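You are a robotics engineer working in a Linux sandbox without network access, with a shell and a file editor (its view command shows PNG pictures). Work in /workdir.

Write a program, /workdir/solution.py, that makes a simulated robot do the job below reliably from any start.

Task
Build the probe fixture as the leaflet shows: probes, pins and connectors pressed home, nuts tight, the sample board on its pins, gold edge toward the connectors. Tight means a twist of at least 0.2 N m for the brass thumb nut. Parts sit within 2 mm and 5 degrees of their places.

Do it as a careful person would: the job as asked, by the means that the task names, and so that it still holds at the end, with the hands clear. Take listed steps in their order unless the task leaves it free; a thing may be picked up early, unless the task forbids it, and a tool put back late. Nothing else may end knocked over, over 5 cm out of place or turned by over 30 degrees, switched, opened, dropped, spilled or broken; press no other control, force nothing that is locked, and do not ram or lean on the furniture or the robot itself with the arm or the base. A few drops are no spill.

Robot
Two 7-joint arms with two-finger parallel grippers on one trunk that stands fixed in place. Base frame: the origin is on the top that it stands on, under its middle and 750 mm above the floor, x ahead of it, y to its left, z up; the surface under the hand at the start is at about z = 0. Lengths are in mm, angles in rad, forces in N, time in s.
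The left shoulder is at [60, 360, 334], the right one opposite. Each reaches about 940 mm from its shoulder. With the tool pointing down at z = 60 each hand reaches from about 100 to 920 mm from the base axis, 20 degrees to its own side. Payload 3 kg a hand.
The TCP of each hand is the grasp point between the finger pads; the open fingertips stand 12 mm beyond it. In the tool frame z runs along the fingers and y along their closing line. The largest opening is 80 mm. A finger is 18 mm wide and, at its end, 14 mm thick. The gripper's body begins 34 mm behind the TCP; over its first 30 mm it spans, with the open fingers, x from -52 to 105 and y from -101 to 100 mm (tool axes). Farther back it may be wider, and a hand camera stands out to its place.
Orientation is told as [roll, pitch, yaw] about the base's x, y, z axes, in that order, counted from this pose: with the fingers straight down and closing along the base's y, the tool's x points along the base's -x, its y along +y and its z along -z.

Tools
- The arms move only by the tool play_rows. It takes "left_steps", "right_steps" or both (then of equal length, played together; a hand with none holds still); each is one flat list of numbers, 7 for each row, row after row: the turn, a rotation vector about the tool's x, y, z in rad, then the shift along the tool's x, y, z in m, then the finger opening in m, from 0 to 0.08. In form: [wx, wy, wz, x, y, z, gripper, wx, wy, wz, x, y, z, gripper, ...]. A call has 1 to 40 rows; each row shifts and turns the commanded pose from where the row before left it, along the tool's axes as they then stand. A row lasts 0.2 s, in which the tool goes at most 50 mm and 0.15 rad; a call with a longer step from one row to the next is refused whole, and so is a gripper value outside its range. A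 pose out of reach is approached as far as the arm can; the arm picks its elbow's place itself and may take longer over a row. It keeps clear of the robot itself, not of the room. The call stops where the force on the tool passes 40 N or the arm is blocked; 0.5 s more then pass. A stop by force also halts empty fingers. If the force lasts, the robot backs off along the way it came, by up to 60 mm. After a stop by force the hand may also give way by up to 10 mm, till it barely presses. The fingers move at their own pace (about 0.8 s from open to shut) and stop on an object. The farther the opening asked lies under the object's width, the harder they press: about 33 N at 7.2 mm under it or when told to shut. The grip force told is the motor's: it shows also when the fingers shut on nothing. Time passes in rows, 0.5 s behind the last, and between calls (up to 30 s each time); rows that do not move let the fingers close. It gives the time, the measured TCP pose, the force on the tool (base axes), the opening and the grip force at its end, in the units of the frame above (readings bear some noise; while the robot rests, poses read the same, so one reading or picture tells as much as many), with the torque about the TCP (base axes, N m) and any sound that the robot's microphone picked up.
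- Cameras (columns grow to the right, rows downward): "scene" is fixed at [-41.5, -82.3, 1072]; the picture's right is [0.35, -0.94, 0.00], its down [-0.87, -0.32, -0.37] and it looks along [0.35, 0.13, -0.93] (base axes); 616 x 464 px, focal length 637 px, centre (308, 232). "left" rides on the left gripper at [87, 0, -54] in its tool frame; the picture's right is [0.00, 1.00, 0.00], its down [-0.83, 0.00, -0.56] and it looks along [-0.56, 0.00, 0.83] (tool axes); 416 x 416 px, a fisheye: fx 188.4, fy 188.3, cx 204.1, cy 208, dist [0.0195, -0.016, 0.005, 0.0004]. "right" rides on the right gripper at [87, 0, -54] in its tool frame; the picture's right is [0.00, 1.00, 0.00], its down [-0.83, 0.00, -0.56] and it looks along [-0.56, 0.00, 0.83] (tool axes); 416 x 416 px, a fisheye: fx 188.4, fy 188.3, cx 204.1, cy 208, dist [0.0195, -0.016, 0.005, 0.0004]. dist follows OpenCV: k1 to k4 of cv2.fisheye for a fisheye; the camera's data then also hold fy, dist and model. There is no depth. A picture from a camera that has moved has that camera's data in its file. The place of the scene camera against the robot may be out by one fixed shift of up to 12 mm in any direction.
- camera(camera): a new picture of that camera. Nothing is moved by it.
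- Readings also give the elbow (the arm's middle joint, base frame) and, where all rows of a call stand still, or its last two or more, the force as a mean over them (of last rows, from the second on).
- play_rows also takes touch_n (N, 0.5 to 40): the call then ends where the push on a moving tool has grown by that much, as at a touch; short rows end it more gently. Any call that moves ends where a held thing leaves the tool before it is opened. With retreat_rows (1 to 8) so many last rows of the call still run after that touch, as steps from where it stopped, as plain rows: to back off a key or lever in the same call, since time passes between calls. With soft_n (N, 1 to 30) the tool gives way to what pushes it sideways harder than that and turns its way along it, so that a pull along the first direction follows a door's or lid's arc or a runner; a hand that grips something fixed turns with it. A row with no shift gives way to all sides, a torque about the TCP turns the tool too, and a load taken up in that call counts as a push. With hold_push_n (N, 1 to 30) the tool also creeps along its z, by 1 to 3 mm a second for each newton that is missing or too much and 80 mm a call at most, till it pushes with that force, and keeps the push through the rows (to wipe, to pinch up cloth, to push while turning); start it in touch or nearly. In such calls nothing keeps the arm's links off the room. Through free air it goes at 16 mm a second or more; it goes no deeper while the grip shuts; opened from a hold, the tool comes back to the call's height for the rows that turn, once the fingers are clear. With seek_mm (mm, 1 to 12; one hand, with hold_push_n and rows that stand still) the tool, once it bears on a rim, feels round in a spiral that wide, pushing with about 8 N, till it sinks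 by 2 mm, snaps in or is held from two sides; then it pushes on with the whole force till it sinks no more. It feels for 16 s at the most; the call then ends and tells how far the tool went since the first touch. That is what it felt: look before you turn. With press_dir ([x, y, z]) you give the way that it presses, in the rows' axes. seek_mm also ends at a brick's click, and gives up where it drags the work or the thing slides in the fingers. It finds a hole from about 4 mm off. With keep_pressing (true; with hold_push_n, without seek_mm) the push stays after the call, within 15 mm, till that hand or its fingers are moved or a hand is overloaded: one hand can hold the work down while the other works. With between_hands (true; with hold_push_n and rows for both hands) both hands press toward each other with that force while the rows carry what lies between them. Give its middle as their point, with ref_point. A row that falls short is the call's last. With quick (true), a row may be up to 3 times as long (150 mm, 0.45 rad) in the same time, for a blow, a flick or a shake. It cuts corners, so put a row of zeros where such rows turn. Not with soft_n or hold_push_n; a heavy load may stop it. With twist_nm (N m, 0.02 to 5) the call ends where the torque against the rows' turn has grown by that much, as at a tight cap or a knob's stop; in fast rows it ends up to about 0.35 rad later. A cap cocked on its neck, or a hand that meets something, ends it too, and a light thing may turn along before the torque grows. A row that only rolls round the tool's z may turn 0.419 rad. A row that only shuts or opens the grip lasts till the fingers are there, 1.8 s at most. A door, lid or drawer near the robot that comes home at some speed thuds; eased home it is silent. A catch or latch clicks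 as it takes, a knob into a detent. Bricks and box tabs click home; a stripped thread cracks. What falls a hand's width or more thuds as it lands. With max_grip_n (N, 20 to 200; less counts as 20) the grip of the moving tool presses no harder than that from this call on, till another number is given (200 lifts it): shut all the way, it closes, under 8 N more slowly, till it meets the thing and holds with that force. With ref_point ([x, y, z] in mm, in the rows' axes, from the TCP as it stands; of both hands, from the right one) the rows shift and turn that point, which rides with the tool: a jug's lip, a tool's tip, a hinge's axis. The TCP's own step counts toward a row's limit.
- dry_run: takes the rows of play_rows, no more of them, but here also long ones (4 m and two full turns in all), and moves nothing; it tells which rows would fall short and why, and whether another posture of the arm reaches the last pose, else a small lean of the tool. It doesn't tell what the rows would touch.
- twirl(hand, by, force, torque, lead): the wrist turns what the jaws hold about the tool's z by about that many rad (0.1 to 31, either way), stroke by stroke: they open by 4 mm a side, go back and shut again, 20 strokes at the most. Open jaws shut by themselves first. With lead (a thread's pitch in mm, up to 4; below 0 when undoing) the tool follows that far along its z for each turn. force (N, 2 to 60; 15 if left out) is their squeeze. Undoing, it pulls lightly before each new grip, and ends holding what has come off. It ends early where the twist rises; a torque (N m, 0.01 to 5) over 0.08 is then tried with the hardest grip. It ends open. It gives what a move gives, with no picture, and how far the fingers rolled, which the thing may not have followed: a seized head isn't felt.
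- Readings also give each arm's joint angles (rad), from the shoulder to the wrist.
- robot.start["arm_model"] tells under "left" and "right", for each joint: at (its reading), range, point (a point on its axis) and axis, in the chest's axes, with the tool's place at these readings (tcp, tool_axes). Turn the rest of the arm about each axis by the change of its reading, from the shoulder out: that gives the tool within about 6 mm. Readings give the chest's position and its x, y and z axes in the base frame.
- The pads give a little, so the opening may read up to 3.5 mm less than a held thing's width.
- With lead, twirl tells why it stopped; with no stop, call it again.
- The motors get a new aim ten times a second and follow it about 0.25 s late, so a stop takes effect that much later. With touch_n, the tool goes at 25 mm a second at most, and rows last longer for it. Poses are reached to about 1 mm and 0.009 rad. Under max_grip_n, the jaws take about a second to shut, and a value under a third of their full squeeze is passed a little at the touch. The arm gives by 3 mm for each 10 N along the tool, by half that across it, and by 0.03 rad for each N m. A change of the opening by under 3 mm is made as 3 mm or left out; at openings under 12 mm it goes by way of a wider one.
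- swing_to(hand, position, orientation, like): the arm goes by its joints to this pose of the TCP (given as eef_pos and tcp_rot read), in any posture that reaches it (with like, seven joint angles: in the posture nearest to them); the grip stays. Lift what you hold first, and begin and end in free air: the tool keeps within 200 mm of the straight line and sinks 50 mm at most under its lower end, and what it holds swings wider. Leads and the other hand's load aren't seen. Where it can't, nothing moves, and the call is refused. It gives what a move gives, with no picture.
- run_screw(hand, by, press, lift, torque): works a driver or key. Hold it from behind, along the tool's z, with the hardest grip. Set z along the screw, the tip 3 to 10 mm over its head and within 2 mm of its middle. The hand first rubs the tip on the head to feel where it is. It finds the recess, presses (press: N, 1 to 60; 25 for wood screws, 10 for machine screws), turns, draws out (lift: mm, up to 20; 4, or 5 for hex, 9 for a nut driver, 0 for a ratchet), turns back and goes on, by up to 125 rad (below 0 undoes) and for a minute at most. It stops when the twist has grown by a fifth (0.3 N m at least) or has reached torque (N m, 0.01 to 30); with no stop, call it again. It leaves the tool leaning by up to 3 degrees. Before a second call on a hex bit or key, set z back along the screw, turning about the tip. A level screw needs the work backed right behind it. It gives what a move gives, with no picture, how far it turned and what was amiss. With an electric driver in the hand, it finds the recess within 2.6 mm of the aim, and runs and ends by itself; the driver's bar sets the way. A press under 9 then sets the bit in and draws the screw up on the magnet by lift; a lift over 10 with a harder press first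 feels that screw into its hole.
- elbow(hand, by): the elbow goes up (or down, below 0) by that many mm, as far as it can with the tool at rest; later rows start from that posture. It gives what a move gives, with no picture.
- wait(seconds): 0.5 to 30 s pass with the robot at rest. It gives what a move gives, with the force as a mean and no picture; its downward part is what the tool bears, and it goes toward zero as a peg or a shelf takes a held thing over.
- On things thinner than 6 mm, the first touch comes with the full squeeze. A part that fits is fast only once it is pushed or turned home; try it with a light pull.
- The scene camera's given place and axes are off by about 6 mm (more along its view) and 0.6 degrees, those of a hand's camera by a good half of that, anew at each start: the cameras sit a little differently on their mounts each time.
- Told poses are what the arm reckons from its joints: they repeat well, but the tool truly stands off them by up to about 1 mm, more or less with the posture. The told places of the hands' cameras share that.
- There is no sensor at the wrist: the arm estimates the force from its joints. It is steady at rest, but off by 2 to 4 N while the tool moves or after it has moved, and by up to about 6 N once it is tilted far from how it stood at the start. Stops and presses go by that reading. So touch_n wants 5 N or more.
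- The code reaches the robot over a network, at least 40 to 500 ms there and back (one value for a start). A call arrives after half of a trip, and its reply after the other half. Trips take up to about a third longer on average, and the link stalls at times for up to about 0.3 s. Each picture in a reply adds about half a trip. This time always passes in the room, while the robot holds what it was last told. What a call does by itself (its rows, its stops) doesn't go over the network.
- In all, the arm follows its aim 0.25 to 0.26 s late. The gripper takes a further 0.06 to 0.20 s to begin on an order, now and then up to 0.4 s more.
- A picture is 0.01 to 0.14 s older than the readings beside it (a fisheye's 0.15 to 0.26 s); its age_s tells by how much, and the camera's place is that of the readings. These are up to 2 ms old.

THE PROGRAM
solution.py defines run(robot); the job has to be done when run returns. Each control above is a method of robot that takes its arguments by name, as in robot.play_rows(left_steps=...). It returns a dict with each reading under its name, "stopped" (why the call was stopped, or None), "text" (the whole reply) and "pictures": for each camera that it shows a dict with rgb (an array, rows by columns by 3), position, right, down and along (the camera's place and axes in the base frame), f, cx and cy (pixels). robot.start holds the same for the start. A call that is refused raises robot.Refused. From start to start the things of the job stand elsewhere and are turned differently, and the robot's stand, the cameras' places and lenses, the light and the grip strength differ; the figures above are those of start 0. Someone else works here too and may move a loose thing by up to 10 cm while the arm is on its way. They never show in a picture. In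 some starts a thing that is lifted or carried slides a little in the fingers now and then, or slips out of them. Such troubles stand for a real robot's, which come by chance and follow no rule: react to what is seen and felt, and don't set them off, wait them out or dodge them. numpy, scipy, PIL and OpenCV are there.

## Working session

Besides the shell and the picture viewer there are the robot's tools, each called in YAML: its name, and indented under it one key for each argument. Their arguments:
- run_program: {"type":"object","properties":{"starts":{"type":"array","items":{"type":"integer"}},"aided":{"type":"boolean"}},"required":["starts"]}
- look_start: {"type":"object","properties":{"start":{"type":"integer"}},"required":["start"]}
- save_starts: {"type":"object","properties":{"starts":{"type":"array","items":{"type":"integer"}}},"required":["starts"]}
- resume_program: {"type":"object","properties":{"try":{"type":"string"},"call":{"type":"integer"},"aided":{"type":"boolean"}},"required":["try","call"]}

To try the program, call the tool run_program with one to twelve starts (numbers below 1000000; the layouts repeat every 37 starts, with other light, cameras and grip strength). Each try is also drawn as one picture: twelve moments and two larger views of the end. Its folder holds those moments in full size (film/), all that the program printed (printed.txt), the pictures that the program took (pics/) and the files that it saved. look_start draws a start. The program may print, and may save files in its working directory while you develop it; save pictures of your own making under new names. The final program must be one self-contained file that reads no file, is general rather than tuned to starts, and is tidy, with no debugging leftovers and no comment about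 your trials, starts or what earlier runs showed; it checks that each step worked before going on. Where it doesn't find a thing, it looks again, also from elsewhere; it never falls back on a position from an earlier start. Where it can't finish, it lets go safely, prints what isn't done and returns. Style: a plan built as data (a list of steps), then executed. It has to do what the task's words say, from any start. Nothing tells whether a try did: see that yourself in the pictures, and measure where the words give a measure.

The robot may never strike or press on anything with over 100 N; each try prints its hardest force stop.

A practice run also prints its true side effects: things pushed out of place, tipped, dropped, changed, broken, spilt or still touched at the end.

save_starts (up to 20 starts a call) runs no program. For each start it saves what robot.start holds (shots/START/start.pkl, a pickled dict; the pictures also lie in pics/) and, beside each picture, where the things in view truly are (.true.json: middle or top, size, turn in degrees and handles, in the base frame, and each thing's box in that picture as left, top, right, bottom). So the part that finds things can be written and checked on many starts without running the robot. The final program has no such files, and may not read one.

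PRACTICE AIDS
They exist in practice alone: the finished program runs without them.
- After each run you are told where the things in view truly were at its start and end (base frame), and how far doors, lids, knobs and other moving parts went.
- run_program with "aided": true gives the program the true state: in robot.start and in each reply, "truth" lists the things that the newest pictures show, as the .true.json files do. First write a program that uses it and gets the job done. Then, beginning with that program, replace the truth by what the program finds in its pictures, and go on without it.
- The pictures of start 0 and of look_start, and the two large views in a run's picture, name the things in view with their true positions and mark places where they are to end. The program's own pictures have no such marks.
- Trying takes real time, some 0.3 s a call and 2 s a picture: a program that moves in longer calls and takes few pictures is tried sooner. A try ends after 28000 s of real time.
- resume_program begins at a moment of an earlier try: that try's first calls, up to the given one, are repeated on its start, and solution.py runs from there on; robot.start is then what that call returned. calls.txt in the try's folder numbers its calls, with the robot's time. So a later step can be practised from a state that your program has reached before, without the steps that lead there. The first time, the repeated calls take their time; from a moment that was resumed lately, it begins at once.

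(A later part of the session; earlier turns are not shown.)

```bash
cd /workdir/w; cat src/60_arm.py src/70_plan.py
```

```text
# ---------------------------------------------------------------- the arms

CARRY, ROLL = 160, 0.41

# Outer points of the hand and the wrist, and how far each must stay from the other arm's column and from the mast.
BULGES = np.array([(0, 100, -70), (0, -100, -70), (105, 0, -70), (0, 0, -207)])
BULGE_ROOM = np.array([(122, 68), (122, 68), (122, 68), (194, 98)])


class Mishap(Exception):
    """Something went otherwise than planned; the step can be tried again."""


class Arm:
    """One arm: where it is and where it is told to be, what it holds, and its camera."""

    def __init__(self, robot, side):
        self.robot, self.side, self.sign = robot, side, 1 if side == "left" else -1
        self.shoulder = np.add(robot.start["arm_model"][side]["point"][0], robot.start["chest position"])
        self.rest = Pose(tool_axes(0), self.shoulder + [200, 380 * self.sign, 6])
        self.columns = np.array([self.shoulder[:2] * [1, -1] - [14, 0], [self.shoulder[0] - 100, 0]])
        self.read(robot.start)
        self.aim, self.opening = self.pose, 80
        self.mount, self.white = MOUNT, None
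        self.held, self.grip = None, None
        self.shunned = []

    def read(self, reply):
        roll, pitch, yaw = reply[f"{self.side}_tcp_rot"]
        self.pose = Pose(tool_axes(yaw, pitch, roll), reply[f"{self.side}_eef_pos"])
        self.gap, self.joints = reply[f"{self.side}_opening"], reply[f"{self.side}_joint angles"]

    @property
    def resting(self):
        return length(self.aim.p - self.rest.p) < 10

    def bearing(self, pose):
        """The tool's tilt, its yaw without the tilt, and how far that yaw is from the middle of the wrist's range."""
        tilt = tilt_of(-pose.R[:, 2])
        x, y, _ = pose.p - self.shoulder
        middle = np.arctan2(y, x) - self.sign * np.pi / 4
        twist = wrap(Pose(turn(-tilt) @ pose.R).yaw + np.pi - middle)
        return tilt, middle + twist, twist

    def strain(self, pose):
        """How hard it is to come down to a pose: near zero at ease, large at a limit of the joints."""
        tilt, _, twist = self.bearing(pose)
        down = pose.R[:, 2]
        wrists = pose.p + np.linspace(0, max(0, CARRY - pose.p[2]), 4)[:, None] * Z - 207 * down - self.shoulder
        spans = np.hypot(wrists @ down, length(np.cross(wrists, down)) - 88)
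        room = length(pose(BULGES)[:, None, :2] - self.columns) - BULGE_ROOM
        excess = [(220 - spans.min()) / 8, (spans.max() - 675) / 12, (abs(twist) - 2.1) / 0.2, (20 - room.min()) / 6,
                  (-self.sign * pose.p[1] - 300) / 25]
        failed = sum(np.exp(-(length(pose.p - other.p) / 35) ** 2 - (angle_between(pose, other) / 0.45) ** 2)
                     for other in self.shunned)
        return np.exp(np.minimum(excess, 9)).sum() + 10 * failed + 0.1 * abs(twist)

    def route(self, target, height):
        """Poses that lead up, across and over the target, around the shoulder and within the wrist's range."""
        ends = []
        for pose in (self.aim, target):
            tilt, yaw, _ = self.bearing(pose)
            ends.append([*pose.p[:2] - self.shoulder[:2], max(pose.p[2], height), yaw, *tilt])
        ends = np.array(ends)
        change = ends[1] - ends[0]
        closest = 300 if self.held and self.held.kind.name in LARGE else min(330, *length(ends[:, :2]))
        count = int(max(length(change[:3]) / 44, (abs(change[3]) + length(change[4:])) / 0.14)) + 2
        between = np.linspace(*ends, count)
        between[:, :2] *= np.maximum(1, closest / length(between[:, :2]))[:, None]
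        return [Pose(turn(tilt) @ tool_axes(yaw), self.shoulder * [1, 1, 0] + [x, y, z])
                for x, y, z, yaw, *tilt in (ends[0], *between, ends[1])]

    def rows(self, poses, step, swing):
        """Rows that lead through the poses, none longer than step and swing. A mere roll may be as long as ROLL."""
        rows = []
        for start, end in zip([self.aim, *poses], poses):
            vector, shift = turn_of(start.R.T @ end.R), start.R.T @ (end.p - start.p)
            rolls = length(shift) < 0.9 and length(vector[:2]) < min(0.045, 0.2 * length(vector))
            count = int(max(length(shift) / step, length(vector) / max(swing, ROLL * rolls))) + 1
            rows += [[*vector / count, *turn(-vector * i / count) @ shift / count / 1000, self.opening / 1000]
                     for i in range(count)]
        return np.array(rows)

    def steps(self, rows):
        return {f"{self.side}_steps": rows.ravel().tolist()}

    def reaches(self, poses):
        rows = self.rows(poses[:-1][::1 + len(poses) // 12] + poses[-1:], 200, 1.5)
        return "fall short" not in self.robot.dry_run(**self.steps(rows))["text"]

    def play(self, poses, step=46, strict=True, **options):
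        """Leads the tool through the poses. Tells whether one of the options stopped it, and what was heard.

        If strict, it is a Mishap to fall short or to be stopped otherwise.
        """
        rows, end = self.rows(poses, step, 0.145), poses[-1]
        for part in np.array_split(rows, (len(rows) + 39) // 40):
            reply = self.robot.play_rows(**self.steps(part), **options)
            self.read(reply)
            short = "out of reach" in reply["text"]
            if reply["stopped"] or short:
                break
        if reply["stopped"] or short or "hold_push_n" in options:
            self.aim = self.pose
        elif length(end.p - self.aim.p) > 25:
            self.aim = end.turned(beyond(turn_of(self.pose.R @ end.R.T), 0.012), end.p) + beyond(self.pose.p - end.p, 0.8)
        else:
            self.aim = end
        if self.held:
            self.held.pose = self.pose @ self.grip.pose.inverse()
            if self.gap < self.grip.width / 2:
                thing, self.held = self.held, None
                thing.score = 0
                raise Mishap(f"the {thing.kind.name} slipped out of the fingers")
        if strict and (short or (reply["stopped"] and not options)):
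            self.shunned.append(end)
            raise Mishap(f"the {self.side} arm {'fell short' if short else 'was stopped on its way'}")
        return bool(reply["stopped"]), reply["text"]

    def unwind(self):
        """Rises, and brings the elbow back over the line from the shoulder to the hand. If hemmed in, it swings free."""
        self.play([self.aim + max(0, CARRY - self.aim.p[2]) * Z], strict=False)
        target = self.aim if self.aim.p[2] > CARRY - 5 else Pose(self.aim.R, (340, 100 * self.sign, 300))
        _, yaw, twist = self.bearing(target)
        like = np.array(self.joints) * [0, 1, 0, 1, 1, 1, 0]
        like[[0, 6]] = self.sign * np.array([twist - yaw, twist]) - np.pi / 4
        angles = Rotation.from_matrix(target.R @ tool_axes(0)).as_euler("xyz")
        try:
            self.read(self.robot.swing_to(hand=self.side, position=target.p.tolist(), orientation=angles.tolist(), like=like.tolist()))
            self.aim = target
        except self.robot.Refused as refusal:
            print(f"The {self.side} arm keeps its posture: {refusal}")

    def go(self, target, **options):
        return self.play([target, target], **options)

    def open(self, opening):
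        self.opening, self.held = min(80, opening), None
        self.play([self.aim], strict=False)

    def shut(self):
        self.opening = 0
        self.play([self.aim], strict=False)

    def shove(self, force, depth):
        """Pushes down by this depth with about this force. Tells what was heard.

        Under the load the arm gives way upward and, the more it is stretched, outward; the rows make up for both.
        """
        outward = (self.aim.p - self.shoulder) * [1, 1, 0]
        give = 0.3 * force * (Z + unit(outward) * np.interp(length(outward), (240, 380), (0, 0.3)))
        poses = [self.aim + (-share * give - down * Z) for share, down in ((0.6, 0), (0.7, depth), (1.1, depth), (1.1, depth))]
        return self.play(poses, step=1.2, touch_n=force + 4)[1]

    def seek(self, force, width):
        """Feels round for a hole, pushing down. Tells what was heard."""
        return self.play([self.aim] * 8, hold_push_n=force, press_dir=(-self.aim.R[2]).tolist(), seek_mm=width)[1]

    def shoot(self):
        return self.robot.camera(camera=self.side)["pictures"][self.side], self.pose, round(self.gap)

    def view(self, picture, pose, gap):
        view = View(picture, pose @ self.mount, self.white)
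        view.cover(hand(gap, gap), pose, grow=0.5)
        return view

    def look(self):
        return self.view(*self.shoot())


# ---------------------------------------------------------------- choosing grips

TOO_HARD = 25
FIXED = "base", "tray"

# One way to have a part in hand: the part's pose, and by how much the fingers open around it.
Hold = namedtuple("Hold", "cost arm grip pose play")


class Surroundings:
    """What stands near a place, as points, to tell how cramped the hand would be there."""

    def __init__(self, place, things, bulky):
        groups = [(thing.pose(thing.shape.cloud), 1.3 if thing.kind.name in FIXED else 2.0 if thing.seat else 3.0, thing)
                  for thing in things if length(thing.middle - place) < thing.shape.radius + 300] + [(bulky, 8.0, None)]
        groups = [(points[(length((points - place)[:, :2]) < 260) & (points[:, 2] > place[2] - 70)], *rest)
                  for points, *rest in groups]
        self.points = np.vstack([points for points, _, _ in groups])
        self.owners = np.repeat(np.arange(len(groups)), [len(points) for points, _, _ in groups])
        self.margins, self.things = np.array([group[1] for group in groups]), [group[2] for group in groups]

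    def costs(self, shape, tool):
        """For each neighbour, a cost that grows as the hand comes near it."""
        points = tool.inverse()(self.points)
        depth, across = points[:, 2], length(points[:, :2])
        near = (depth < 25) & (across < np.where(depth < -20, 135, 75))
        gaps = np.full(len(self.things), 100.0)
        np.minimum.at(gaps, self.owners[near], shape.gap(points[near]))
        costs = 4 * np.exp(-gaps / self.margins)
        costs[-1] = min(costs[-1], 10)
        return costs

    def cramp(self, shape, tool):
        return self.costs(shape, tool).sum() + np.exp(min(9, -shape.lowest(tool) / 0.7))


def tilt_cost(tool):
    return 3 * max(0, 1 + tool.R[2, 2]) ** 0.5 + (TOO_HARD if tool.R[2, 2] > -0.6 else 0)


def holds(arms, grip, poses, surroundings, plays):
    """For each arm that can, the cheapest way to have a part in this grip at one of the poses."""
    best = {}
    for pose in poses:
        tool = pose @ grip.pose
        if tilt_cost(tool) > TOO_HARD:
            continue
        costs = {arm: arm.strain(tool) + tilt_cost(tool) + 0.3 * arm.resting for arm in arms}
        for rank, play in enumerate(plays):
            hopeful = [arm for arm in arms if costs[arm] + rank < (best[arm].cost if arm in best else TOO_HARD)]
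            cramp = hopeful and surroundings.cramp(hand(grip.width, grip.width + play), tool)
            for arm in hopeful:
                if costs[arm] + rank + cramp < (best[arm].cost if arm in best else TOO_HARD):
                    best[arm] = Hold(costs[arm] + rank + cramp, arm, grip, pose, play)
    return list(best.values())


def snatch(arms, thing, surroundings):
    """The cheapest hold of any sort, straight or askew, by which a cramped part can at least be taken out."""
    cloud, (long, *_, high) = thing.pose(thing.shape.cloud), thing.shape.halves[0]
    line = long * X if long > high else high * Z

    def hold(values):
        along, across, back, yaw, pitch, roll = values
        R = turn(yaw * Z) @ tool_axes(0, pitch, roll)
        tool = Pose(R, thing.pose(thing.shape.middle + np.sin(along) * line) + R @ [7 * np.sin(across), 0, -2 - 5.5 * np.sin(back)])
        x, y, z = tool.inverse()(cloud).T
        between = y[(abs(x) < 11) & (z < 14)]
        tool, width = tool + R[:, 1] * (between.min() + between.max()) / 2, round(np.ptp(between)) + 1
        closing = abs(R[:, 1] @ thing.pose.R)
        skew = np.arccos(min(1, max(length(closing[:2]), closing[2]) if thing.kind.round else closing.max()))
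        cost = (20 * skew ** 2 + np.sin(along) ** 2 + np.sin(across) ** 2 + np.sin(back) + width / 12 + tilt_cost(tool)
                + surroundings.cramp(hand(width - 4, width + 3), tool) + TOO_HARD * (width > 70))
        grip = Grip(thing.pose.inverse() @ tool, width, None)
        return min((Hold(cost + arm.strain(tool), arm, grip, thing.pose, 4) for arm in arms), key=lambda one: one.cost), values

    random = np.random.default_rng(0)
    tried = [hold(random.normal(size=6) * [2, 2, 2, 9, 0.35, 0.15]) for _ in range(600)]
    for size in (0.4, 0.25, 0.15, 0.1, 0.05):
        tried = sorted(tried, key=lambda trial: trial[0].cost)[:12]
        tried += [hold(values + size * random.normal(size=6) * [2, 2, 2, 1, 0.6, 0.4]) for _, values in tried * 15]
    return min((one for one, _ in tried), key=lambda one: one.cost)


def clash(one, other, pose):
    """Whether two hands come too near, the other one at this pose in the frame of the one."""
    return any((a.gap(b_pose(b.cloud)) < np.where(b.cloud[:, 2] > -34.5, 0.5, 3)).any()
               for a, b, b_pose in ((one, other, pose), (other, one, pose.inverse())))


def meeting(giver, given, taker, taken, twins):
    """Where two arms can hold one part in these grips: the cost, the giver's pose, and the part's twin for the taker."""
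    best = TOO_HARD, None, None
    giving, taking = hand(given.width, given.width + 7), hand(taken.width, taken.width + 10)
    for twin in twins:
        other = given.pose.inverse() @ twin @ taken.pose
        if any(clash(giving, taking, other + apart) for apart in (0, -25 * other.R[:, 2], -55 * other.R[:, 2], 25 * Z, 60 * Z)):
            continue
        toward = unit(Z - other.R[:, 2]) * -giver.sign
        side = unit(np.cross(toward, X if abs(toward[0]) < 0.9 else Y))
        for swing, roll in product((0, 0.5, -0.5), np.arange(12) * np.pi / 6):
            R = turn(swing * Z) @ turn(roll * Y) @ np.array([side, toward, np.cross(side, toward)])
            tool = Pose(R, (350, 0, 260))
            cost = sum(arm.strain(pose) + 2 * (1 + pose.R[2, 2]) ** 2 for arm, pose in ((giver, tool), (taker, tool @ other)))
            best = min(best, (cost + abs(swing), tool, twin), key=lambda choice: choice[0])
    return best


# How a part gets to its seat: straight, through the other hand (with place and tool), or by way of a free spot.
Way = namedtuple("Way", "cost thing pick place tool twin", defaults=(None, None, None))


def best_way(arms, thing, seat, at_thing, at_seat, bound):
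    """The cheapest way to bring a thing to the seat, if one costs less than the bound."""
    kind, best, picks, places = thing.kind, Way(bound, None, None), [], []
    here, there = ([pose @ twin for twin in kind.twins] for pose in (thing.pose, seat))
    for grip in kind.grips:
        if grip.cost + 1 > best.cost:
            break
        taken = holds(arms, grip, here, at_thing, (13, 7))
        put = holds(arms, grip, there, at_seat, (7,)) if kind.goes_on_in(grip) else []
        picks, places = picks + taken, places + put
        for pick, place in product(taken, put):
            if pick.arm is place.arm and grip.cost + pick.cost + place.cost < best.cost:
                best = Way(grip.cost + pick.cost + place.cost, thing, pick, place)
    pairs = [(4 + pick.cost + pick.grip.cost + place.cost + place.grip.cost, pick, place)
             for pick, place in product(picks, places) if pick.arm is not place.arm and kind.shape.radius < 50]
    for cost, pick, place in sorted(pairs, key=lambda pair: pair[0])[:1500]:
        if cost + 1 > best.cost:
            break
        extra, tool, twin = meeting(pick.arm, pick.grip, place.arm, place.grip, kind.twins[::3] if kind.round else kind.twins)
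        if tool and cost + extra < best.cost:
            best = Way(cost + extra, thing, pick, place, tool, twin)
    for pick in picks:
        if 15 + pick.cost + pick.grip.cost < best.cost:
            best = Way(15 + pick.cost + pick.grip.cost, thing, pick)
    if best.cost > 20 and kind.shape.radius < 50:
        pick = snatch(arms, thing, at_thing)
        best = min(best, Way(17 + pick.cost, thing, pick), key=lambda way: way.cost)
    return best
```

```bash
cd /workdir/w; cat src/80_bench.py
```

```text
# ---------------------------------------------------------------- keeping track of the table

TABLE = 70, 540, -540, 660


class Unfinished(Exception):
    """The job can't be finished."""


def assembly(parts):
    """The base with these parts seated on it, as one kind of thing. Where the plate is on, that is its main body."""
    parts = sorted(parts, key=lambda part: part.kind.name != "plate")
    solids = [solid._replace(middle=part.seat(solid.middle)) for part in parts for solid in part.shape.solids]
    first = sum(part.kind.name == "plate" for part in parts)
    return replace(KINDS["base"], shape=Shape(*solids[:first], *BASE.solids, *solids[first:], step=4), shown=1 - len(parts) / 60)


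class Bench:
    """The arms and what is known of the things before them. A thing with a score of zero is lost."""

    def __init__(self, robot):
        self.arms, self.refused = [Arm(robot, "right"), Arm(robot, "left")], robot.Refused
        self.things, self.trusted, self.bulky = [], [], np.zeros((0, 3))

    def known(self, name=None, but=None):
        adrift = not any(t.score > 0 and t.kind.name == "base" for t in self.things)
        return [t for t in self.things if t.score > 0 and not (t.seat and adrift) and t is not but and name in (None, t.kind.name)]

    @property
    def base(self):
        return self.known("base")[0]

    def surroundings(self, place, but=None):
        carried = [arm.held for arm in self.arms]
        return Surroundings(place, [thing for thing in self.known(but=but) if thing not in carried], self.bulky)

    def path(self, arm, target, lowest=CARRY):
        """The lowest route to the target that keeps the hand and its load off the leaflet."""
        points = hand(80, 80).cloud[::12]
        if arm.held:
            points = np.vstack([points, arm.grip.pose.inverse()(arm.held.shape.cloud[::5])])
        for height in (lowest, lowest + 60, lowest + 140):
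            route = arm.route(target, height)
            if all(leaflet.gap(pose(points)).min() > 15 for leaflet in self.known("leaflet") for pose in route):
                break
        return [*route, *[target + rise * Z for rise in (60, 40, 20) if target.p[2] + rise < height], target, target]

    def park(self, arm, lowest=CARRY):
        if not arm.resting:
            if not arm.reaches(self.path(arm, arm.rest, lowest)):
                arm.unwind()
            arm.play(self.path(arm, arm.rest, lowest))

    def try_travel(self, arm, target, onward=(), alone=True):
        """Takes the arm to the target, if it reaches that and the poses that follow. If not, the last is shunned."""
        for other in self.arms:
            if alone and other is not arm:
                self.park(other)
        if abs(arm.joints[2]) > 0.6:
            arm.unwind()
        path = self.path(arm, target)
        arm.shunned.append([target, *onward][-1])
        if not arm.reaches([*path, *onward]):
            return False
        arm.play(path)
        arm.shunned.pop()
        return True

    def travel(self, arm, target, onward=(), alone=True):
        if not self.try_travel(arm, target, onward, alone):
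            raise Mishap(f"the {arm.side} arm doesn't reach the place in that posture")

    def look_at(self, point, earlier=()):
        """A list with a close view of a point, from a side that the earlier views leave out, if a hand gets there."""
        near, options = self.surroundings(point + 60 * Z), []
        lowest = 92 if all(self.known(name) for name in ("base", "plate", "board")) else 145
        for yaw, pitch, far in product(np.arange(12) * np.pi / 6, (0, 0.35), (90, 130, 180)):
            R = tool_axes(yaw, pitch)
            pose = Pose(R, point - R @ [58 - 0.53 * far, 0, far])
            cost = far / 30 + pitch + near.cramp(hand(80, 80), pose + -20 * Z) + TOO_HARD * (pose.p[2] < lowest)
            cost += sum(5 * np.exp(-length(pose(MOUNT.p) - view.eye.p) / 50) for view in earlier)
            for arm in self.arms:
                effort = length(pose.p - arm.aim.p) / 300 + 0.5 * abs(arm.bearing(pose)[1] - arm.bearing(arm.aim)[1])
                options.append((cost + effort + arm.strain(pose) + 100 * bool(arm.held), arm, pose))
        for _, arm, pose in sorted(options, key=lambda option: option[0])[:8]:
            arm.opening = 0 if arm.held else 80
            if self.try_travel(arm, pose):
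                return [arm.look()]
        return []

    def sweep(self, shift=0):
        """Views of the whole table, taken with the free hands."""
        views = []
        for arm in [arm for arm in self.arms if not arm.held]:
            shots, arm.opening = [], 80
            for i, y in enumerate(np.arange(590, 140, -110) if arm.sign > 0 else np.arange(-510, 160, 110)):
                if self.try_travel(arm, Pose(tool_axes(0, 0.2), (315 + 90 * ((i + shift) % 2), y, CARRY))):
                    shots.append(arm.shoot())
            if arm.white is None:
                arm.mount, arm.white = calibrate([picture for picture, _, _ in shots])
            views += [arm.view(*shot) for shot in shots]
        return views

    def missing(self, kind):
        return kind.count - len(self.known(kind.name))

    def note(self, thing):
        thing.kind = KINDS[thing.kind.name]
        thing.shape = LEAFLET_STAND if thing.kind.name == "leaflet" else thing.kind.shape
        self.things.append(straighten(thing))

    def locate(self, kinds, views, area, levels):
        """Notes the missing things of these kinds that the views show: first those that are easy to tell."""
        for kind, tray in product(kinds, self.known("tray")):
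            for place in kind.racks:
                thing = Thing(kind.shape, tray.pose @ Pose(p=place), kind, Stance(np.eye(3), 0, 0, place[2]))
                if self.missing(kind) and not any(overlap(thing, other) for other in self.known()):
                    if settle(thing, nearest(views, thing.middle), self.known(), 1.0).score > 0.22:
                        self.note(thing)
        examined = []
        for stances in (slice(1), slice(None)):
            doubtful = []
            for kind in kinds:
                where = (400, 640, -400, 400) if kind.name == "leaflet" else area
                for thing in find(kind, self.missing(kind), views, where, levels, self.known(), kind.stances[stances], self.plausible):
                    if self.missing(kind) and (certain(thing, views) or kind.name == "leaflet"):
                        self.note(thing)
                    elif not any(other.kind is kind and overlap(thing, other) for other in examined):
                        doubtful.append(thing)
            for thing in sorted(doubtful, key=lambda thing: -thing.score):
                if self.missing(thing.kind) and not any(overlap(thing, other) for other in self.known()):
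                    examined.append(thing)
                    self.look_closer(thing, views)

    def plausible(self, thing):
        """Whether the thing is clear of the robot's trunk and of the table, and has something to rest on."""
        cloud = thing.pose(thing.shape.cloud)
        if min(length(arm.columns - thing.middle[:2]).min() for arm in self.arms) < 120 or cloud[:, 2].min() < -5:
            return False
        return (cloud[:, 2].min() < 5 or thing.kind.name in LARGE or any(other.gap(cloud).min() < 4 for other in self.known())
                or any(length(self.bulky - thing.middle) < 30))

    def look_closer(self, thing, views):
        """Notes a doubtful thing as two closer views show it, if they do."""
        count = len(views)
        for _ in range(2):
            views += self.look_at(thing.middle, views)
        area, level = around(thing.middle, 25), thing.shape.lowest(thing.pose)
        for thing in find(thing.kind, len(views) > count, views, area, [level], self.known(), thing.kind.stances, self.plausible)[:1]:
            self.note(thing)

    def hunt(self, kind, place):
        """Looks for one more thing of a kind, near a place and then ever farther from it."""
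        place, views, missing = np.array([*place[:2], 20]), [], self.missing(kind)
        levels = (12, 45, 80) if kind.name in LARGE else (4, 37, 70)[:2 + any(t.seat for t in self.known("plate"))]
        for reach, ring, count in ((50, 0, 2), (170, 90, 4), (330, 220, 6), (1200, 0, 0)):
            for angle in np.arange(count) * 2 * np.pi / max(1, count):
                spot = place + ring * np.array([np.cos(angle), np.sin(angle), 0])
                views += self.look_at(np.clip(spot, (130, -480, 0), (460, 600, 50)), views)
            views += [] if count else self.sweep(1)
            area = np.clip(around(place, reach), np.repeat(TABLE[::2], 2), np.repeat(TABLE[1::2], 2))
            self.locate([kind], views, area, levels)
            if self.missing(kind) < missing:
                return
        raise Unfinished(f"the {kind.name} wasn't found")

    def survey(self):
        for arm in self.arms:
            self.park(arm, lowest=340)
        views = self.sweep()
        self.bulky = find_bulky(views, (90, 620, -700, 800))
        self.locate([KINDS[name] for name in LARGE], views, TABLE, [17])
        if not self.known("base"):
            self.hunt(KINDS["base"], (300, 100))
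        area = TABLE
        for tray in self.known("tray"):
            area = np.clip(around(tray.middle, 260), (70, 70, -700, -700), (540, 540, 700, 700))
            for x, y in ((-55, 10), (-55, 90), (55, 90), (55, 10)):
                views += self.look_at(tray.pose((x, y, 15)), views)
        self.locate([kind for kind in KINDS.values() if kind.name not in LARGE], views, area, [5])
        for kind in KINDS.values():
            while kind.grips and self.missing(kind):
                self.hunt(kind, self.known("tray")[0].pose((0, 70, 0)) if self.known("tray") else (350, -100))

    def find_lost(self):
        """Looks again for whatever seems no longer to be where it was. What is there after all is trusted for a while."""
        self.trusted = []
        for thing in sorted((t for t in self.things if t.score == 0), key=lambda thing: thing.kind.name != "base"):
            self.hunt(assembly([t for t in self.things if t.seat]) if thing.kind.name == "base" else thing.kind, thing.middle)
            self.things.remove(thing)
            self.trusted += [found for found in self.known(thing.kind.name) if length(found.middle - thing.middle) < 4]
            self.move_base(self.base.pose)

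    def move_base(self, pose):
        self.base.pose = pose
        for thing in self.things:
            if thing.seat:
                thing.pose = pose @ thing.seat

    def check_base(self, view, but=None):
        """Fits the base to a new view."""
        cover = [plate for plate in self.known("plate", but) if plate.seat]
        kind, others = assembly(cover), [t for t in self.known(but=self.base) if t not in cover]
        level = Pose(turn(self.base.pose.yaw * Z), self.base.pose.p * [1, 1, 0])
        tried = []
        for step in (0, 3, 8):
            rough = polish(kind.shape, FLAT, level.R[None], level(kind.shape.middle)[None], [view], step)[0] if step else level
            pose = fit(kind.shape, rough, [view], [0, 0, 0.02, 2, 2, 0.4], others)
            tried.append((match(Thing(kind.shape, pose, kind), [view], others), pose))
            if tried[-1][0] > SURE:
                break
        score, pose = max(tried, key=lambda trial: trial[0])
        if score > 0.2:
            self.move_base(pose)
        elif self.base not in self.trusted:
            self.base.score = 0
            raise Mishap("the base doesn't seem to be where it was")
```

```bash
cd /workdir/w; cat src/85_job.py src/90_plan.py
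```

```text
# ---------------------------------------------------------------- the skills

THREAD_PITCH, STROKE = 1.5, 3.2
TURNING_GRIPS = [Grip(Pose(tool_axes(0, lean), 15.5 * Z), 25, 4 * abs(lean)) for lean in (0, 0.13, -0.13, 0.26, -0.26)]


def likeliest(misses):
    """Where a narrow hole most likely lies, across and along the fingers' closing line, after these misses."""
    grid = np.dstack(np.meshgrid(*[np.linspace(-3, 3, 61)] * 2))
    chance = np.exp(-1.3 * length(grid / (0.9, 0.55)))
    for miss in misses:
        chance *= 1 - 0.92 * np.exp(-(length(grid - miss) / 0.7) ** 4)
    return grid.reshape(-1, 2)[blur(chance, 4).argmax()]


class Job(Bench):
    """What the robot does with the parts. Each skill checks its result and raises Mishap if it is amiss."""

    def creep(self, arm, target, step=10):
        """Goes on to the target till something is touched twice. Tells whether it got about there."""
        for _ in range(2):
            if not arm.go(target, step=step, touch_n=6)[0] or length(arm.pose.p - target.p) < 2:
                return True
        return length(arm.pose.p - target.p) < 4

    def grasp(self, arm, thing, grip, play, giver=None):
        """Checks the thing's place from close by, goes in and shuts the fingers on it."""
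        tool = thing.pose @ grip.pose
        back = -55 * tool.R[:, 2]
        arm.opening = grip.width + play
        self.travel(arm, tool + back, [tool], alone=not giver)
        view, others = arm.look(), self.known(but=thing)
        if giver:
            others = [Thing(hand(round(giver.gap), round(giver.gap)), giver.pose)]
        doubt = [0.01, 0.01, 0.01, 1.5, 1.5, 1.5] if giver else [0.01, 0.01, 0.1, 3, 3, 0.5]
        pose = fit(thing.shape, thing.pose, [view], doubt, others)
        if giver or match(replace(thing, pose=pose), [view], others) > 0.45 * min(thing.score, 0.5):
            thing.pose = pose
        elif thing not in self.trusted:
            thing.score = 0
            raise Mishap(f"the {thing.kind.name} doesn't seem to be where it was")
        target = thing.pose @ grip.pose
        reached = self.creep(arm, target + back * 0.6) and self.creep(arm, target)
        if reached:
            arm.shut()
        if not reached or not (2 if grip.cost is None else grip.width - 3.5) < arm.gap < grip.width + 2.5:
            arm.shunned.append(tool)
            arm.open(grip.width + play)
            arm.go(arm.aim + back * min(1, length(arm.pose.p - (tool + back).p) / 55), step=15)
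            thing.score *= bool(giver)
            raise Mishap(f"the fingers didn't get hold of the {thing.kind.name}")
        off = target.inverse()(arm.pose.p) * [1, 0, 1]
        arm.held, arm.grip = thing, grip._replace(pose=grip.pose @ Pose(p=off), width=min(grip.width, round(arm.gap) + 2))

    def lift(self, arm):
        """Raises the part just grasped. One beside an arm's column is drawn away first, lest it catch there."""
        cloud, away = arm.held.pose(arm.held.shape.cloud), 0
        for one in self.arms:
            near = length((cloud - one.shoulder)[:, :2]).min()
            away = away + unit((arm.held.middle - one.shoulder) * [1, 1, 0]) * max(0, 125 - near)
        arm.play([arm.aim + 9 * Z, arm.aim + 12 * Z + away, arm.aim + 30 * Z + away], step=10)

    def check_hold(self, arm, view):
        """Fits the held part to a new view, since it may have slid or turned between the pads. Tells whether it could."""
        thing, tool, tried = arm.held, arm.pose, []
        views, fingers = [view.bare], [Thing(hand(arm.grip.width + 1, arm.grip.width + 1), tool)]
        for slide, swing in product((0, 3, 6, 9, -3, -6), [0] if thing.kind.round else (0, 0.12, -0.12, 0.25, -0.25)):
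            moved = bool(slide or swing)
            doubt = [0, 0, 0, 0.2, 0.3] if thing.kind.round else [2e-4 * thing.shape.radius, 0.03, 0.01, 1, 0.4]
            pose = thing.pose.turned(swing * tool.R[:, 1], tool.p) + -slide * Z
            for _ in range(1 + (thing.kind.name in LARGE)):
                pose = fit(thing.shape, pose, views, [*doubt, 0.3 + moved], fingers, tool.R, tool.p)
            tried.append((match(replace(thing, pose=pose), views, fingers) - 0.05 * bool(slide) - 0.4 * abs(swing), pose))
        score, pose = max(tried, key=lambda trial: trial[0])
        if score > 0.15:
            thing.pose, arm.grip = pose, arm.grip._replace(pose=pose.inverse() @ tool)
        return score > 0.15

    def release(self, arm):
        arm.open(max(arm.gap + 7, 18))
        arm.go(arm.aim + 50 * Z, step=20)

    def hand_over(self, way):
        giver, taker, thing = way.pick.arm, way.place.arm, way.thing
        self.travel(giver, way.tool)
        self.check_hold(giver, giver.look())
        thing.pose = thing.pose @ way.twin
        giver.grip = giver.grip._replace(pose=way.twin.inverse() @ giver.grip.pose)
        self.grasp(taker, thing, way.place.grip, 10, giver)
        giver.open(giver.gap + 7)
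        giver.go(giver.aim + -70 * giver.aim.R[:, 2], step=15)
        return taker

    def set_down(self, arm):
        """Lays the held part on a free spot of the table."""
        thing, grip, options = arm.held, arm.grip, []
        taken = np.vstack([self.bulky, *[other.pose(other.shape.cloud[::4]) for other in self.known(but=thing)]])
        spots = np.array(list(product(spread(130, 440, 25), spread(-420, 520, 25))))
        room = np.array([length(taken[:, :2] - spot).min() for spot in spots]) - thing.shape.radius
        trunk = length(spots[:, None] - np.vstack([one.columns for one in self.arms])).min(1) - thing.shape.radius
        merit = (np.minimum(room, 70) + 0.25 * np.minimum(trunk, 240) - 0.04 * length(spots - arm.pose.p[:2])
                 - 0.1 * np.abs(spots[:, 1]))
        levels = [Pose(), Pose(thing.pose.R), Pose(turn(-tilt_of(-arm.pose.R[:, 2])) @ thing.pose.R)]
        level = min(levels, key=lambda pose: pose(thing.shape.middle)[2] - thing.shape.lowest(pose) + tilt_cost(pose @ grip.pose) / 2)
        for i in best_apart(merit - merit.min(), spots, 60, 6):
            poses = [Pose(spin.R @ level.R, [*spots[i], 0] - spin.R @ level.R @ thing.shape.middle) for spin in spins(12)]
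            poses = [pose + -min(pose(thing.shape.cloud)[:, 2].min(), hand(20, 20).lowest(pose @ grip.pose) - 1) * Z for pose in poses]
            for hold in holds([arm], grip, poses, self.surroundings(poses[0].p, thing), (7,)):
                options.append((hold.cost - 0.2 * merit[i], hold.pose @ grip.pose))
        for _, tool in sorted(options, key=lambda option: option[0]):
            if self.try_travel(arm, tool + 50 * Z, [tool]):
                self.creep(arm, tool + -2 * Z, step=3)
                self.release(arm)
                thing.score = 0
                return
        raise Unfinished(f"there is no free spot for the {thing.kind.name}")

    def choose(self, things, seat):
        """The cheapest way to bring one of the things to the seat. Easy ways are sought first."""
        at_seat = self.surroundings(seat.p + 20 * Z)
        for bound in (3, 6, 11, 20, 2 * TOO_HARD):
            way = Way(bound, None, None)
            for thing in things:
                other = best_way(self.arms, thing, seat, self.surroundings(thing.middle, thing), at_seat, way.cost)
                way = other if other.thing else way
            if way.thing:
                return way
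        for arm in self.arms:
            arm.shunned.clear()
        things[0].score = 0
        raise Mishap(f"the fingers find no room around the {things[0].kind.name}")

    def fetch(self, step):
        """Takes a part of the step's kind in a grip that suits its seat. Tells which arm has it, if one has."""
        seat = self.base.pose @ step.seat
        if all(thing.seat for thing in self.known(step.part)):
            self.hunt(KINDS[step.part], (self.known("tray") + [self.base])[0].middle)
        loose = [thing for thing in self.known(step.part) if not thing.seat]
        in_the_way = [thing for thing in loose if (abs(self.base.pose.inverse()(thing.middle)) < BASE.halves[0] * [1, 1, 9]).all()]
        way = self.choose(in_the_way or loose, seat)
        arm, way.thing.pose = way.pick.arm, way.pick.pose
        self.grasp(arm, way.thing, way.pick.grip, way.pick.play)
        self.lift(arm)
        if not way.place:
            self.set_down(arm)
            raise Mishap(f"the {step.part} was laid where it can be gripped better")
        return self.hand_over(way) if way.tool else arm

    def touch_down(self, arm, step, home):
        """Lifts the held part clear and lowers it toward home till it touches. Tells how high it stays."""
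        top = home + (step.entry + 3) * Z
        arm.play([arm.aim + max(0, top.p[2] - arm.aim.p[2]) * Z, top, top], step=8)
        arm.go(home + (step.rest - 1.5) * Z, step=step.pace, touch_n=6)
        return arm.pose.p[2] - home.p[2]

    def peck(self, arm, step, home):
        """Touches down around home till the part sinks in deeper than on the rim. Tells whether it did."""
        across = unit(np.cross(home.R[:, 1], Z))
        axes, misses, heights = np.array([across, np.cross(Z, across)]), [], [step.entry + 0.7]
        for last in np.arange(10) == 9:
            shift = misses[np.argmin(heights[1:])] if last else likeliest(misses)
            heights.append(self.touch_down(arm, step, home + shift @ axes))
            if heights[-1] < np.median(heights[:-1]) - (0.7 if last else 1.2):
                return True
            misses.append(axes @ (arm.pose.p - home.p))
        return False

    def press_in(self, arm, step, home, width):
        """Finds the hole and presses the part into it. Tells whether it was heard to snap home."""
        if not self.peck(arm, step, home):
            return False
        entered = arm.pose
        snapped = "snap" in arm.shove(step.push, entered.p[2] - home.p[2]) or "snap" in arm.seek(step.push, width)
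        arm.go(entered + (arm.pose.p - entered.p)[2] * Z, strict=False)
        return snapped

    def slip_on(self, arm, step, home, width):
        """Lowers the part over its studs or pins, feeling for them if it stops high. Tells whether it went down."""
        slack = min(5, step.entry / 3)
        if self.touch_down(arm, step, home) > slack / 2:
            arm.seek(step.push, width)
        return arm.pose.p[2] - home.p[2] < slack and length((arm.pose.p - home.p)[:2]) < width + 2

    def catch_thread(self, arm, step, home, _):
        """Sets the nut on its stud and gives it a first turn. Tells whether it then withstands a light pull."""
        if not self.peck(arm, step, home):
            return False
        self.stroke(arm, self.free_turn(arm, arm.held.pose, arm.grip), strict=False)
        return arm.go(arm.aim + 5 * Z, step=1, touch_n=6)[0]

    def insert(self, arm, step):
        """Brings the held part over its seat and puts it on. Tells whether it went home."""
        thing, seat = arm.held, self.base.pose @ step.seat
        twins = [seat @ twin for twin in thing.kind.twins]
        if step.rest:
            twins = sorted(twins, key=lambda pose: -self.free_turn(arm, pose, arm.grip))[:6]
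        options = holds([arm], arm.grip, twins, self.surroundings(seat.p + 20 * Z), (7,))
        if not options or not thing.kind.goes_on_in(arm.grip):
            return False
        seat = self.base.pose.inverse() @ options[0].pose

        def over(height):
            return self.base.pose @ (seat + height * Z) @ arm.grip.pose

        def hidden(tool):
            """The share of the base that the part hides from the camera."""
            inward = arm.grip.pose @ tool.inverse()
            return np.isfinite(thing.shape.entries(arm.grip.pose(MOUNT.p), (inward @ self.base.pose)(BASE.core))).any(1).mean()

        def align():
            """Finds the part and the base anew. Tells whether the part still hangs as it should."""
            view = arm.look()
            sound = self.check_hold(arm, view) or thing.kind.name not in LARGE
            if sound and hidden(arm.pose) < 0.6:
                self.check_base(view)
            return sound

        high = CARRY - over(0).p[2]
        lookouts = [(over(high) + aside * self.base.pose.R[:, 1], abs(aside) / 50) for aside in (0, 90, -90, 130, -130)]
        lookout, _ = min(lookouts, key=lambda option: option[1] + arm.strain(option[0]) + 10 * hidden(option[0]))
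        self.travel(arm, lookout, [over(high), over(0)])
        if not align():
            return False
        if length(over(high).p - arm.aim.p) > 15:
            arm.go(over(high))
        for width in (3, 4, 6):
            arm.go(over(step.entry + 9), step=20)
            if align() and step.seating(self, arm, step, over(0), width):
                thing.seat = seat + step.rest * Z
                self.move_base(self.base.pose)
                return True
            arm.go(arm.aim + max(0, (over(step.entry + 5).p - arm.aim.p)[2]) * Z, step=8)
        return False

    def as_seen(self, thing, views):
        """A part that should be on its seat, as the views show it there or a little higher."""
        self.check_base(views[-1], thing)
        others = self.known(but=thing)
        seen = [replace(thing, pose=fit(thing.shape, thing.pose + rise * Z, views, [0.01, 0.01, 0.02, 0.5, 0.5, 2], others))
                for rise in (0, 3.5, 7)]
        return max((replace(one, score=match(one, views, others)) for one in seen), key=lambda one: one.score)

    def check_level(self, arm, thing):
        """Checks in a picture, and in doubt in two more, that the part lies right down on its seat."""
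        views = [arm.look()]
        for doubts in range(3):
            views += self.look_at(thing.middle, views) if doubts else []
            seen = self.as_seen(thing, views)
            if seen.score > 0.2 and length(seen.middle - thing.middle) < 2:
                return
        thing.pose, thing.score, thing.seat = seen.pose, seen.score * (seen.score > SURE), None
        raise Mishap(f"the {thing.kind.name} doesn't sit on its seat")

    def tamp(self, arm, thing, force):
        """Presses on the middle of a part's top with the shut fingers, which levels it if it went in cocked."""
        above, opening, tips = arm.aim, arm.opening, hand(0, 0).cloud @ arm.aim.R.T
        top = thing.middle + thing.shape.halves[0][2] * Z
        tool = Pose(above.R, top - tips[tips[:, 2] < tips[:, 2].min() + 0.8].mean(0))
        arm.shut()
        arm.go(tool + 10 * Z, step=20)
        if arm.go(tool + -3 * Z, step=2, touch_n=6)[0]:
            arm.shove(force, max(0, arm.pose.p[2] - tool.p[2]))
        arm.go(above, step=20)
        arm.open(opening)

    def leave(self, arm, step):
        """Lets go of a seated part and checks that it stays. A small one is felt for if it is hard to see."""
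        thing, tool, width = arm.held, arm.aim, arm.gap
        self.release(arm)
        if step.tamp:
            self.tamp(arm, thing, step.tamp)
        if thing.kind.name in LARGE:
            self.check_level(arm, thing)
        elif self.as_seen(thing, [arm.look()]).score < 0.2:
            self.creep(arm, tool)
            arm.shut()
            if abs(arm.gap - width) > 2.5:
                thing.score, thing.seat = 0, None
            self.release(arm)
            if not thing.seat:
                raise Mishap(f"the {thing.kind.name} didn't stay on its seat")

    def mount(self, step):
        """Puts a part of the step's kind on its seat, unless one is there. Tells which it is."""
        for thing in self.known(step.part):
            place = self.base.pose.inverse() @ thing.pose
            if step.rest and not thing.seat and not any(arm.held for arm in self.arms) and place.R[2, 2] > 0.98:
                if length((place.p - step.seat.p)[:2]) < 3:
                    thing.seat = step.seat + max(0, place.p[2] - step.seat.p[2]) * Z
            if thing.seat and length((thing.seat.p - step.seat.p)[:2]) < 1:
                return thing
        arm = next((arm for arm in self.arms if arm.held), None) or self.fetch(step)
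        thing = arm.held
        if not self.insert(arm, step):
            self.set_down(arm)
            raise Mishap(f"the {step.part} didn't go home")
        self.leave(arm, step)
        return thing

    def free_turn(self, arm, pose, grip):
        """How far the arm can turn a nut clockwise from this pose on, in this grip."""
        leaflets = Surroundings(pose.p, self.known("leaflet"), self.bulky)
        for angle in np.arange(0, STROKE + 0.1, 0.2):
            tool = pose.turned(-angle * Z, pose.p) @ grip.pose
            if arm.strain(tool) + leaflets.cramp(hand(25, 35), tool) > 3:
                return max(0, angle - 0.2)
        return STROKE

    def stroke(self, arm, angle, lead=THREAD_PITCH, pace=ROLL - 0.005, **options):
        """Turns the tool clockwise about the nut, sinking with the thread. Tells whether the twist stopped it."""
        start, axis = arm.aim, (arm.aim @ arm.grip.pose.inverse()).p
        turns = np.linspace(0, angle, int(abs(angle) / pace) + 2)[1:]
        poses = [start.turned(-a * Z, axis) + -a * lead / (2 * np.pi) * Z for a in turns]
        return arm.play([*poses, poses[-1]], **options)[0]

    def screw_on(self, step):
        """Puts a nut on its stud and runs it down, stroke by stroke, till the twist shows that it is tight."""
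        nut, options = self.mount(step), []
        for arm, spin, grip in product(self.arms, nut.kind.twins, TURNING_GRIPS):
            tool = Pose(spin.R, nut.pose.p) @ grip.pose
            angle = self.free_turn(arm, Pose(spin.R, nut.pose.p), grip)
            twist = arm.bearing(tool)[2] - angle / 2
            cost = grip.cost + abs(twist) / 3 - angle + length(arm.aim.p - tool.p) / 1000
            options.append((cost, arm, grip, tool.R, angle))
        _, arm, grip, R, angle = min(options, key=lambda option: option[0])
        if angle < 0.6:
            raise Unfinished("the hand has no room to turn the nut")

        def start():
            return Pose(R, nut.pose(grip.pose.p))

        def take_hold():
            """Opens the fingers, turns them back and shuts them anew. Tells whether the nut is between them."""
            arm.opening = 35
            back = np.linspace(arm.bearing(start())[1] - arm.bearing(arm.aim)[1], 0, 9)
            arm.play([arm.aim, *[start().turned(-a * Z, nut.pose.p) for a in back[:: 1 if back[0] > 0.4 else 8]], start()])
            arm.shut()
            return abs(arm.gap - grip.width) < 2.5

        arm.opening = 35
        self.travel(arm, start() + 30 * Z, [start()])
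        self.check_base(arm.look())
        arm.grip, stops, turned, down, tight = grip, 0, 0, False, False
        reached = self.creep(arm, start())
        while reached and turned < 55 and take_hold():
            if stops >= (3 if down else 5):
                self.stroke(arm, 0.6, 0, pace=0.1, strict=False)
                tight = True
                break
            if stops or turned > 42:
                stopped = self.stroke(arm, 0.6, 0, pace=0.1, twist_nm=0.23)
            else:
                stopped = self.stroke(arm, angle, THREAD_PITCH * (not down), twist_nm=0.3)
            done = max(0.3, arm.bearing(start())[1] - arm.bearing(arm.pose)[1])
            stops, turned = (stops + 1) * stopped, turned + done
            nut.seat = Pose(p=np.maximum(step.seat.p, nut.seat.p - done * THREAD_PITCH / (2 * np.pi) * Z))
            down = nut.seat.p[2] == step.seat.p[2]
            self.move_base(self.base.pose)
        self.release(arm)
        if tight:
            nut.seat = step.seat
            self.move_base(self.base.pose)
        if not (tight and down):
            self.check_level(arm, nut)
        if not tight:
            raise Mishap("the nut doesn't get tight")

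    def do(self, step):
        """Does a step. After a Mishap it finds what is lost and tries again, every third time from the arms' rest."""
        for attempt in range(1, 19):
            try:
                for arm in self.arms * (attempt % 3 == 0):
                    self.park(arm)
                self.find_lost()
                return step.skill(self, step) if step.part else step.skill(self)
            except (Mishap, self.refused) as mishap:
                print(f"{step.name}: {mishap}.")
        raise Unfinished("it failed again and again")

    def clear_away(self):
        """Lays down whatever is still held and takes both hands away."""
        for arm in self.arms:
            try:
                if arm.held:
                    self.set_down(arm)
                self.park(arm)
            except (Mishap, Unfinished, self.refused) as trouble:
                print(f"While clearing away: {trouble}.")


# ---------------------------------------------------------------- the plan

# seat: where the part's foot ends, in the base's frame; seating: how it is brought there from above;
# entry: how far above the seat it first meets the fixture; push: the force to seat it (N);
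# tamp: the force with which it is then pressed level; rest: how high it stays till it is turned;
# pace: the length of a row while it feels its way down.
Step = namedtuple("Step", "name skill part seat seating entry push tamp rest pace", defaults=(None, None, None, 0, 0, 0, 0, 2))


def mount(part, x, y, level, seating, skill=Job.mount, **how):
    return Step(f"the {part} at ({x}, {y})", skill, part, Pose(p=(x, y, level)), seating, **how)


PLAN = [
    Step("finding the parts", Job.survey),
    *[mount(f"{colour} probe", x, y, 36, Job.press_in, entry=10, push=17) for colour, places in SOCKETS.items() for x, y in places],
    *[mount("pin", x, y, 36, Job.press_in, entry=10, push=25) for x, y in BUSHINGS],
    mount("grey connector", -45, -66, 37, Job.press_in, entry=10.5, push=26, tamp=18),
    mount("green connector", 45, -66, 37, Job.press_in, entry=10.5, push=26, tamp=18),
    *[mount("spacer", x, y, 35, Job.slip_on, entry=44, push=8, pace=4) for x, y in STUDS],
    mount("plate", 0, 20, 64, Job.slip_on, entry=30, push=10, pace=4),
    *[mount("nut", x, y, 69, Job.catch_thread, Job.screw_on, entry=10, rest=8, pace=1) for x, y in STUDS],
    mount("board", 0, 20, 83, Job.slip_on, entry=11, push=6),
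]


def run(robot):
    job, left = Job(robot), list(PLAN)
    try:
        while left:
            job.do(left[0])
            left.pop(0)
    except Unfinished as reason:
        print(f"Stopped, because {reason}. Not done: {'; '.join(step.name for step in left)}.")
    job.clear_away()
    if not left:
        print("The fixture is built.")
```

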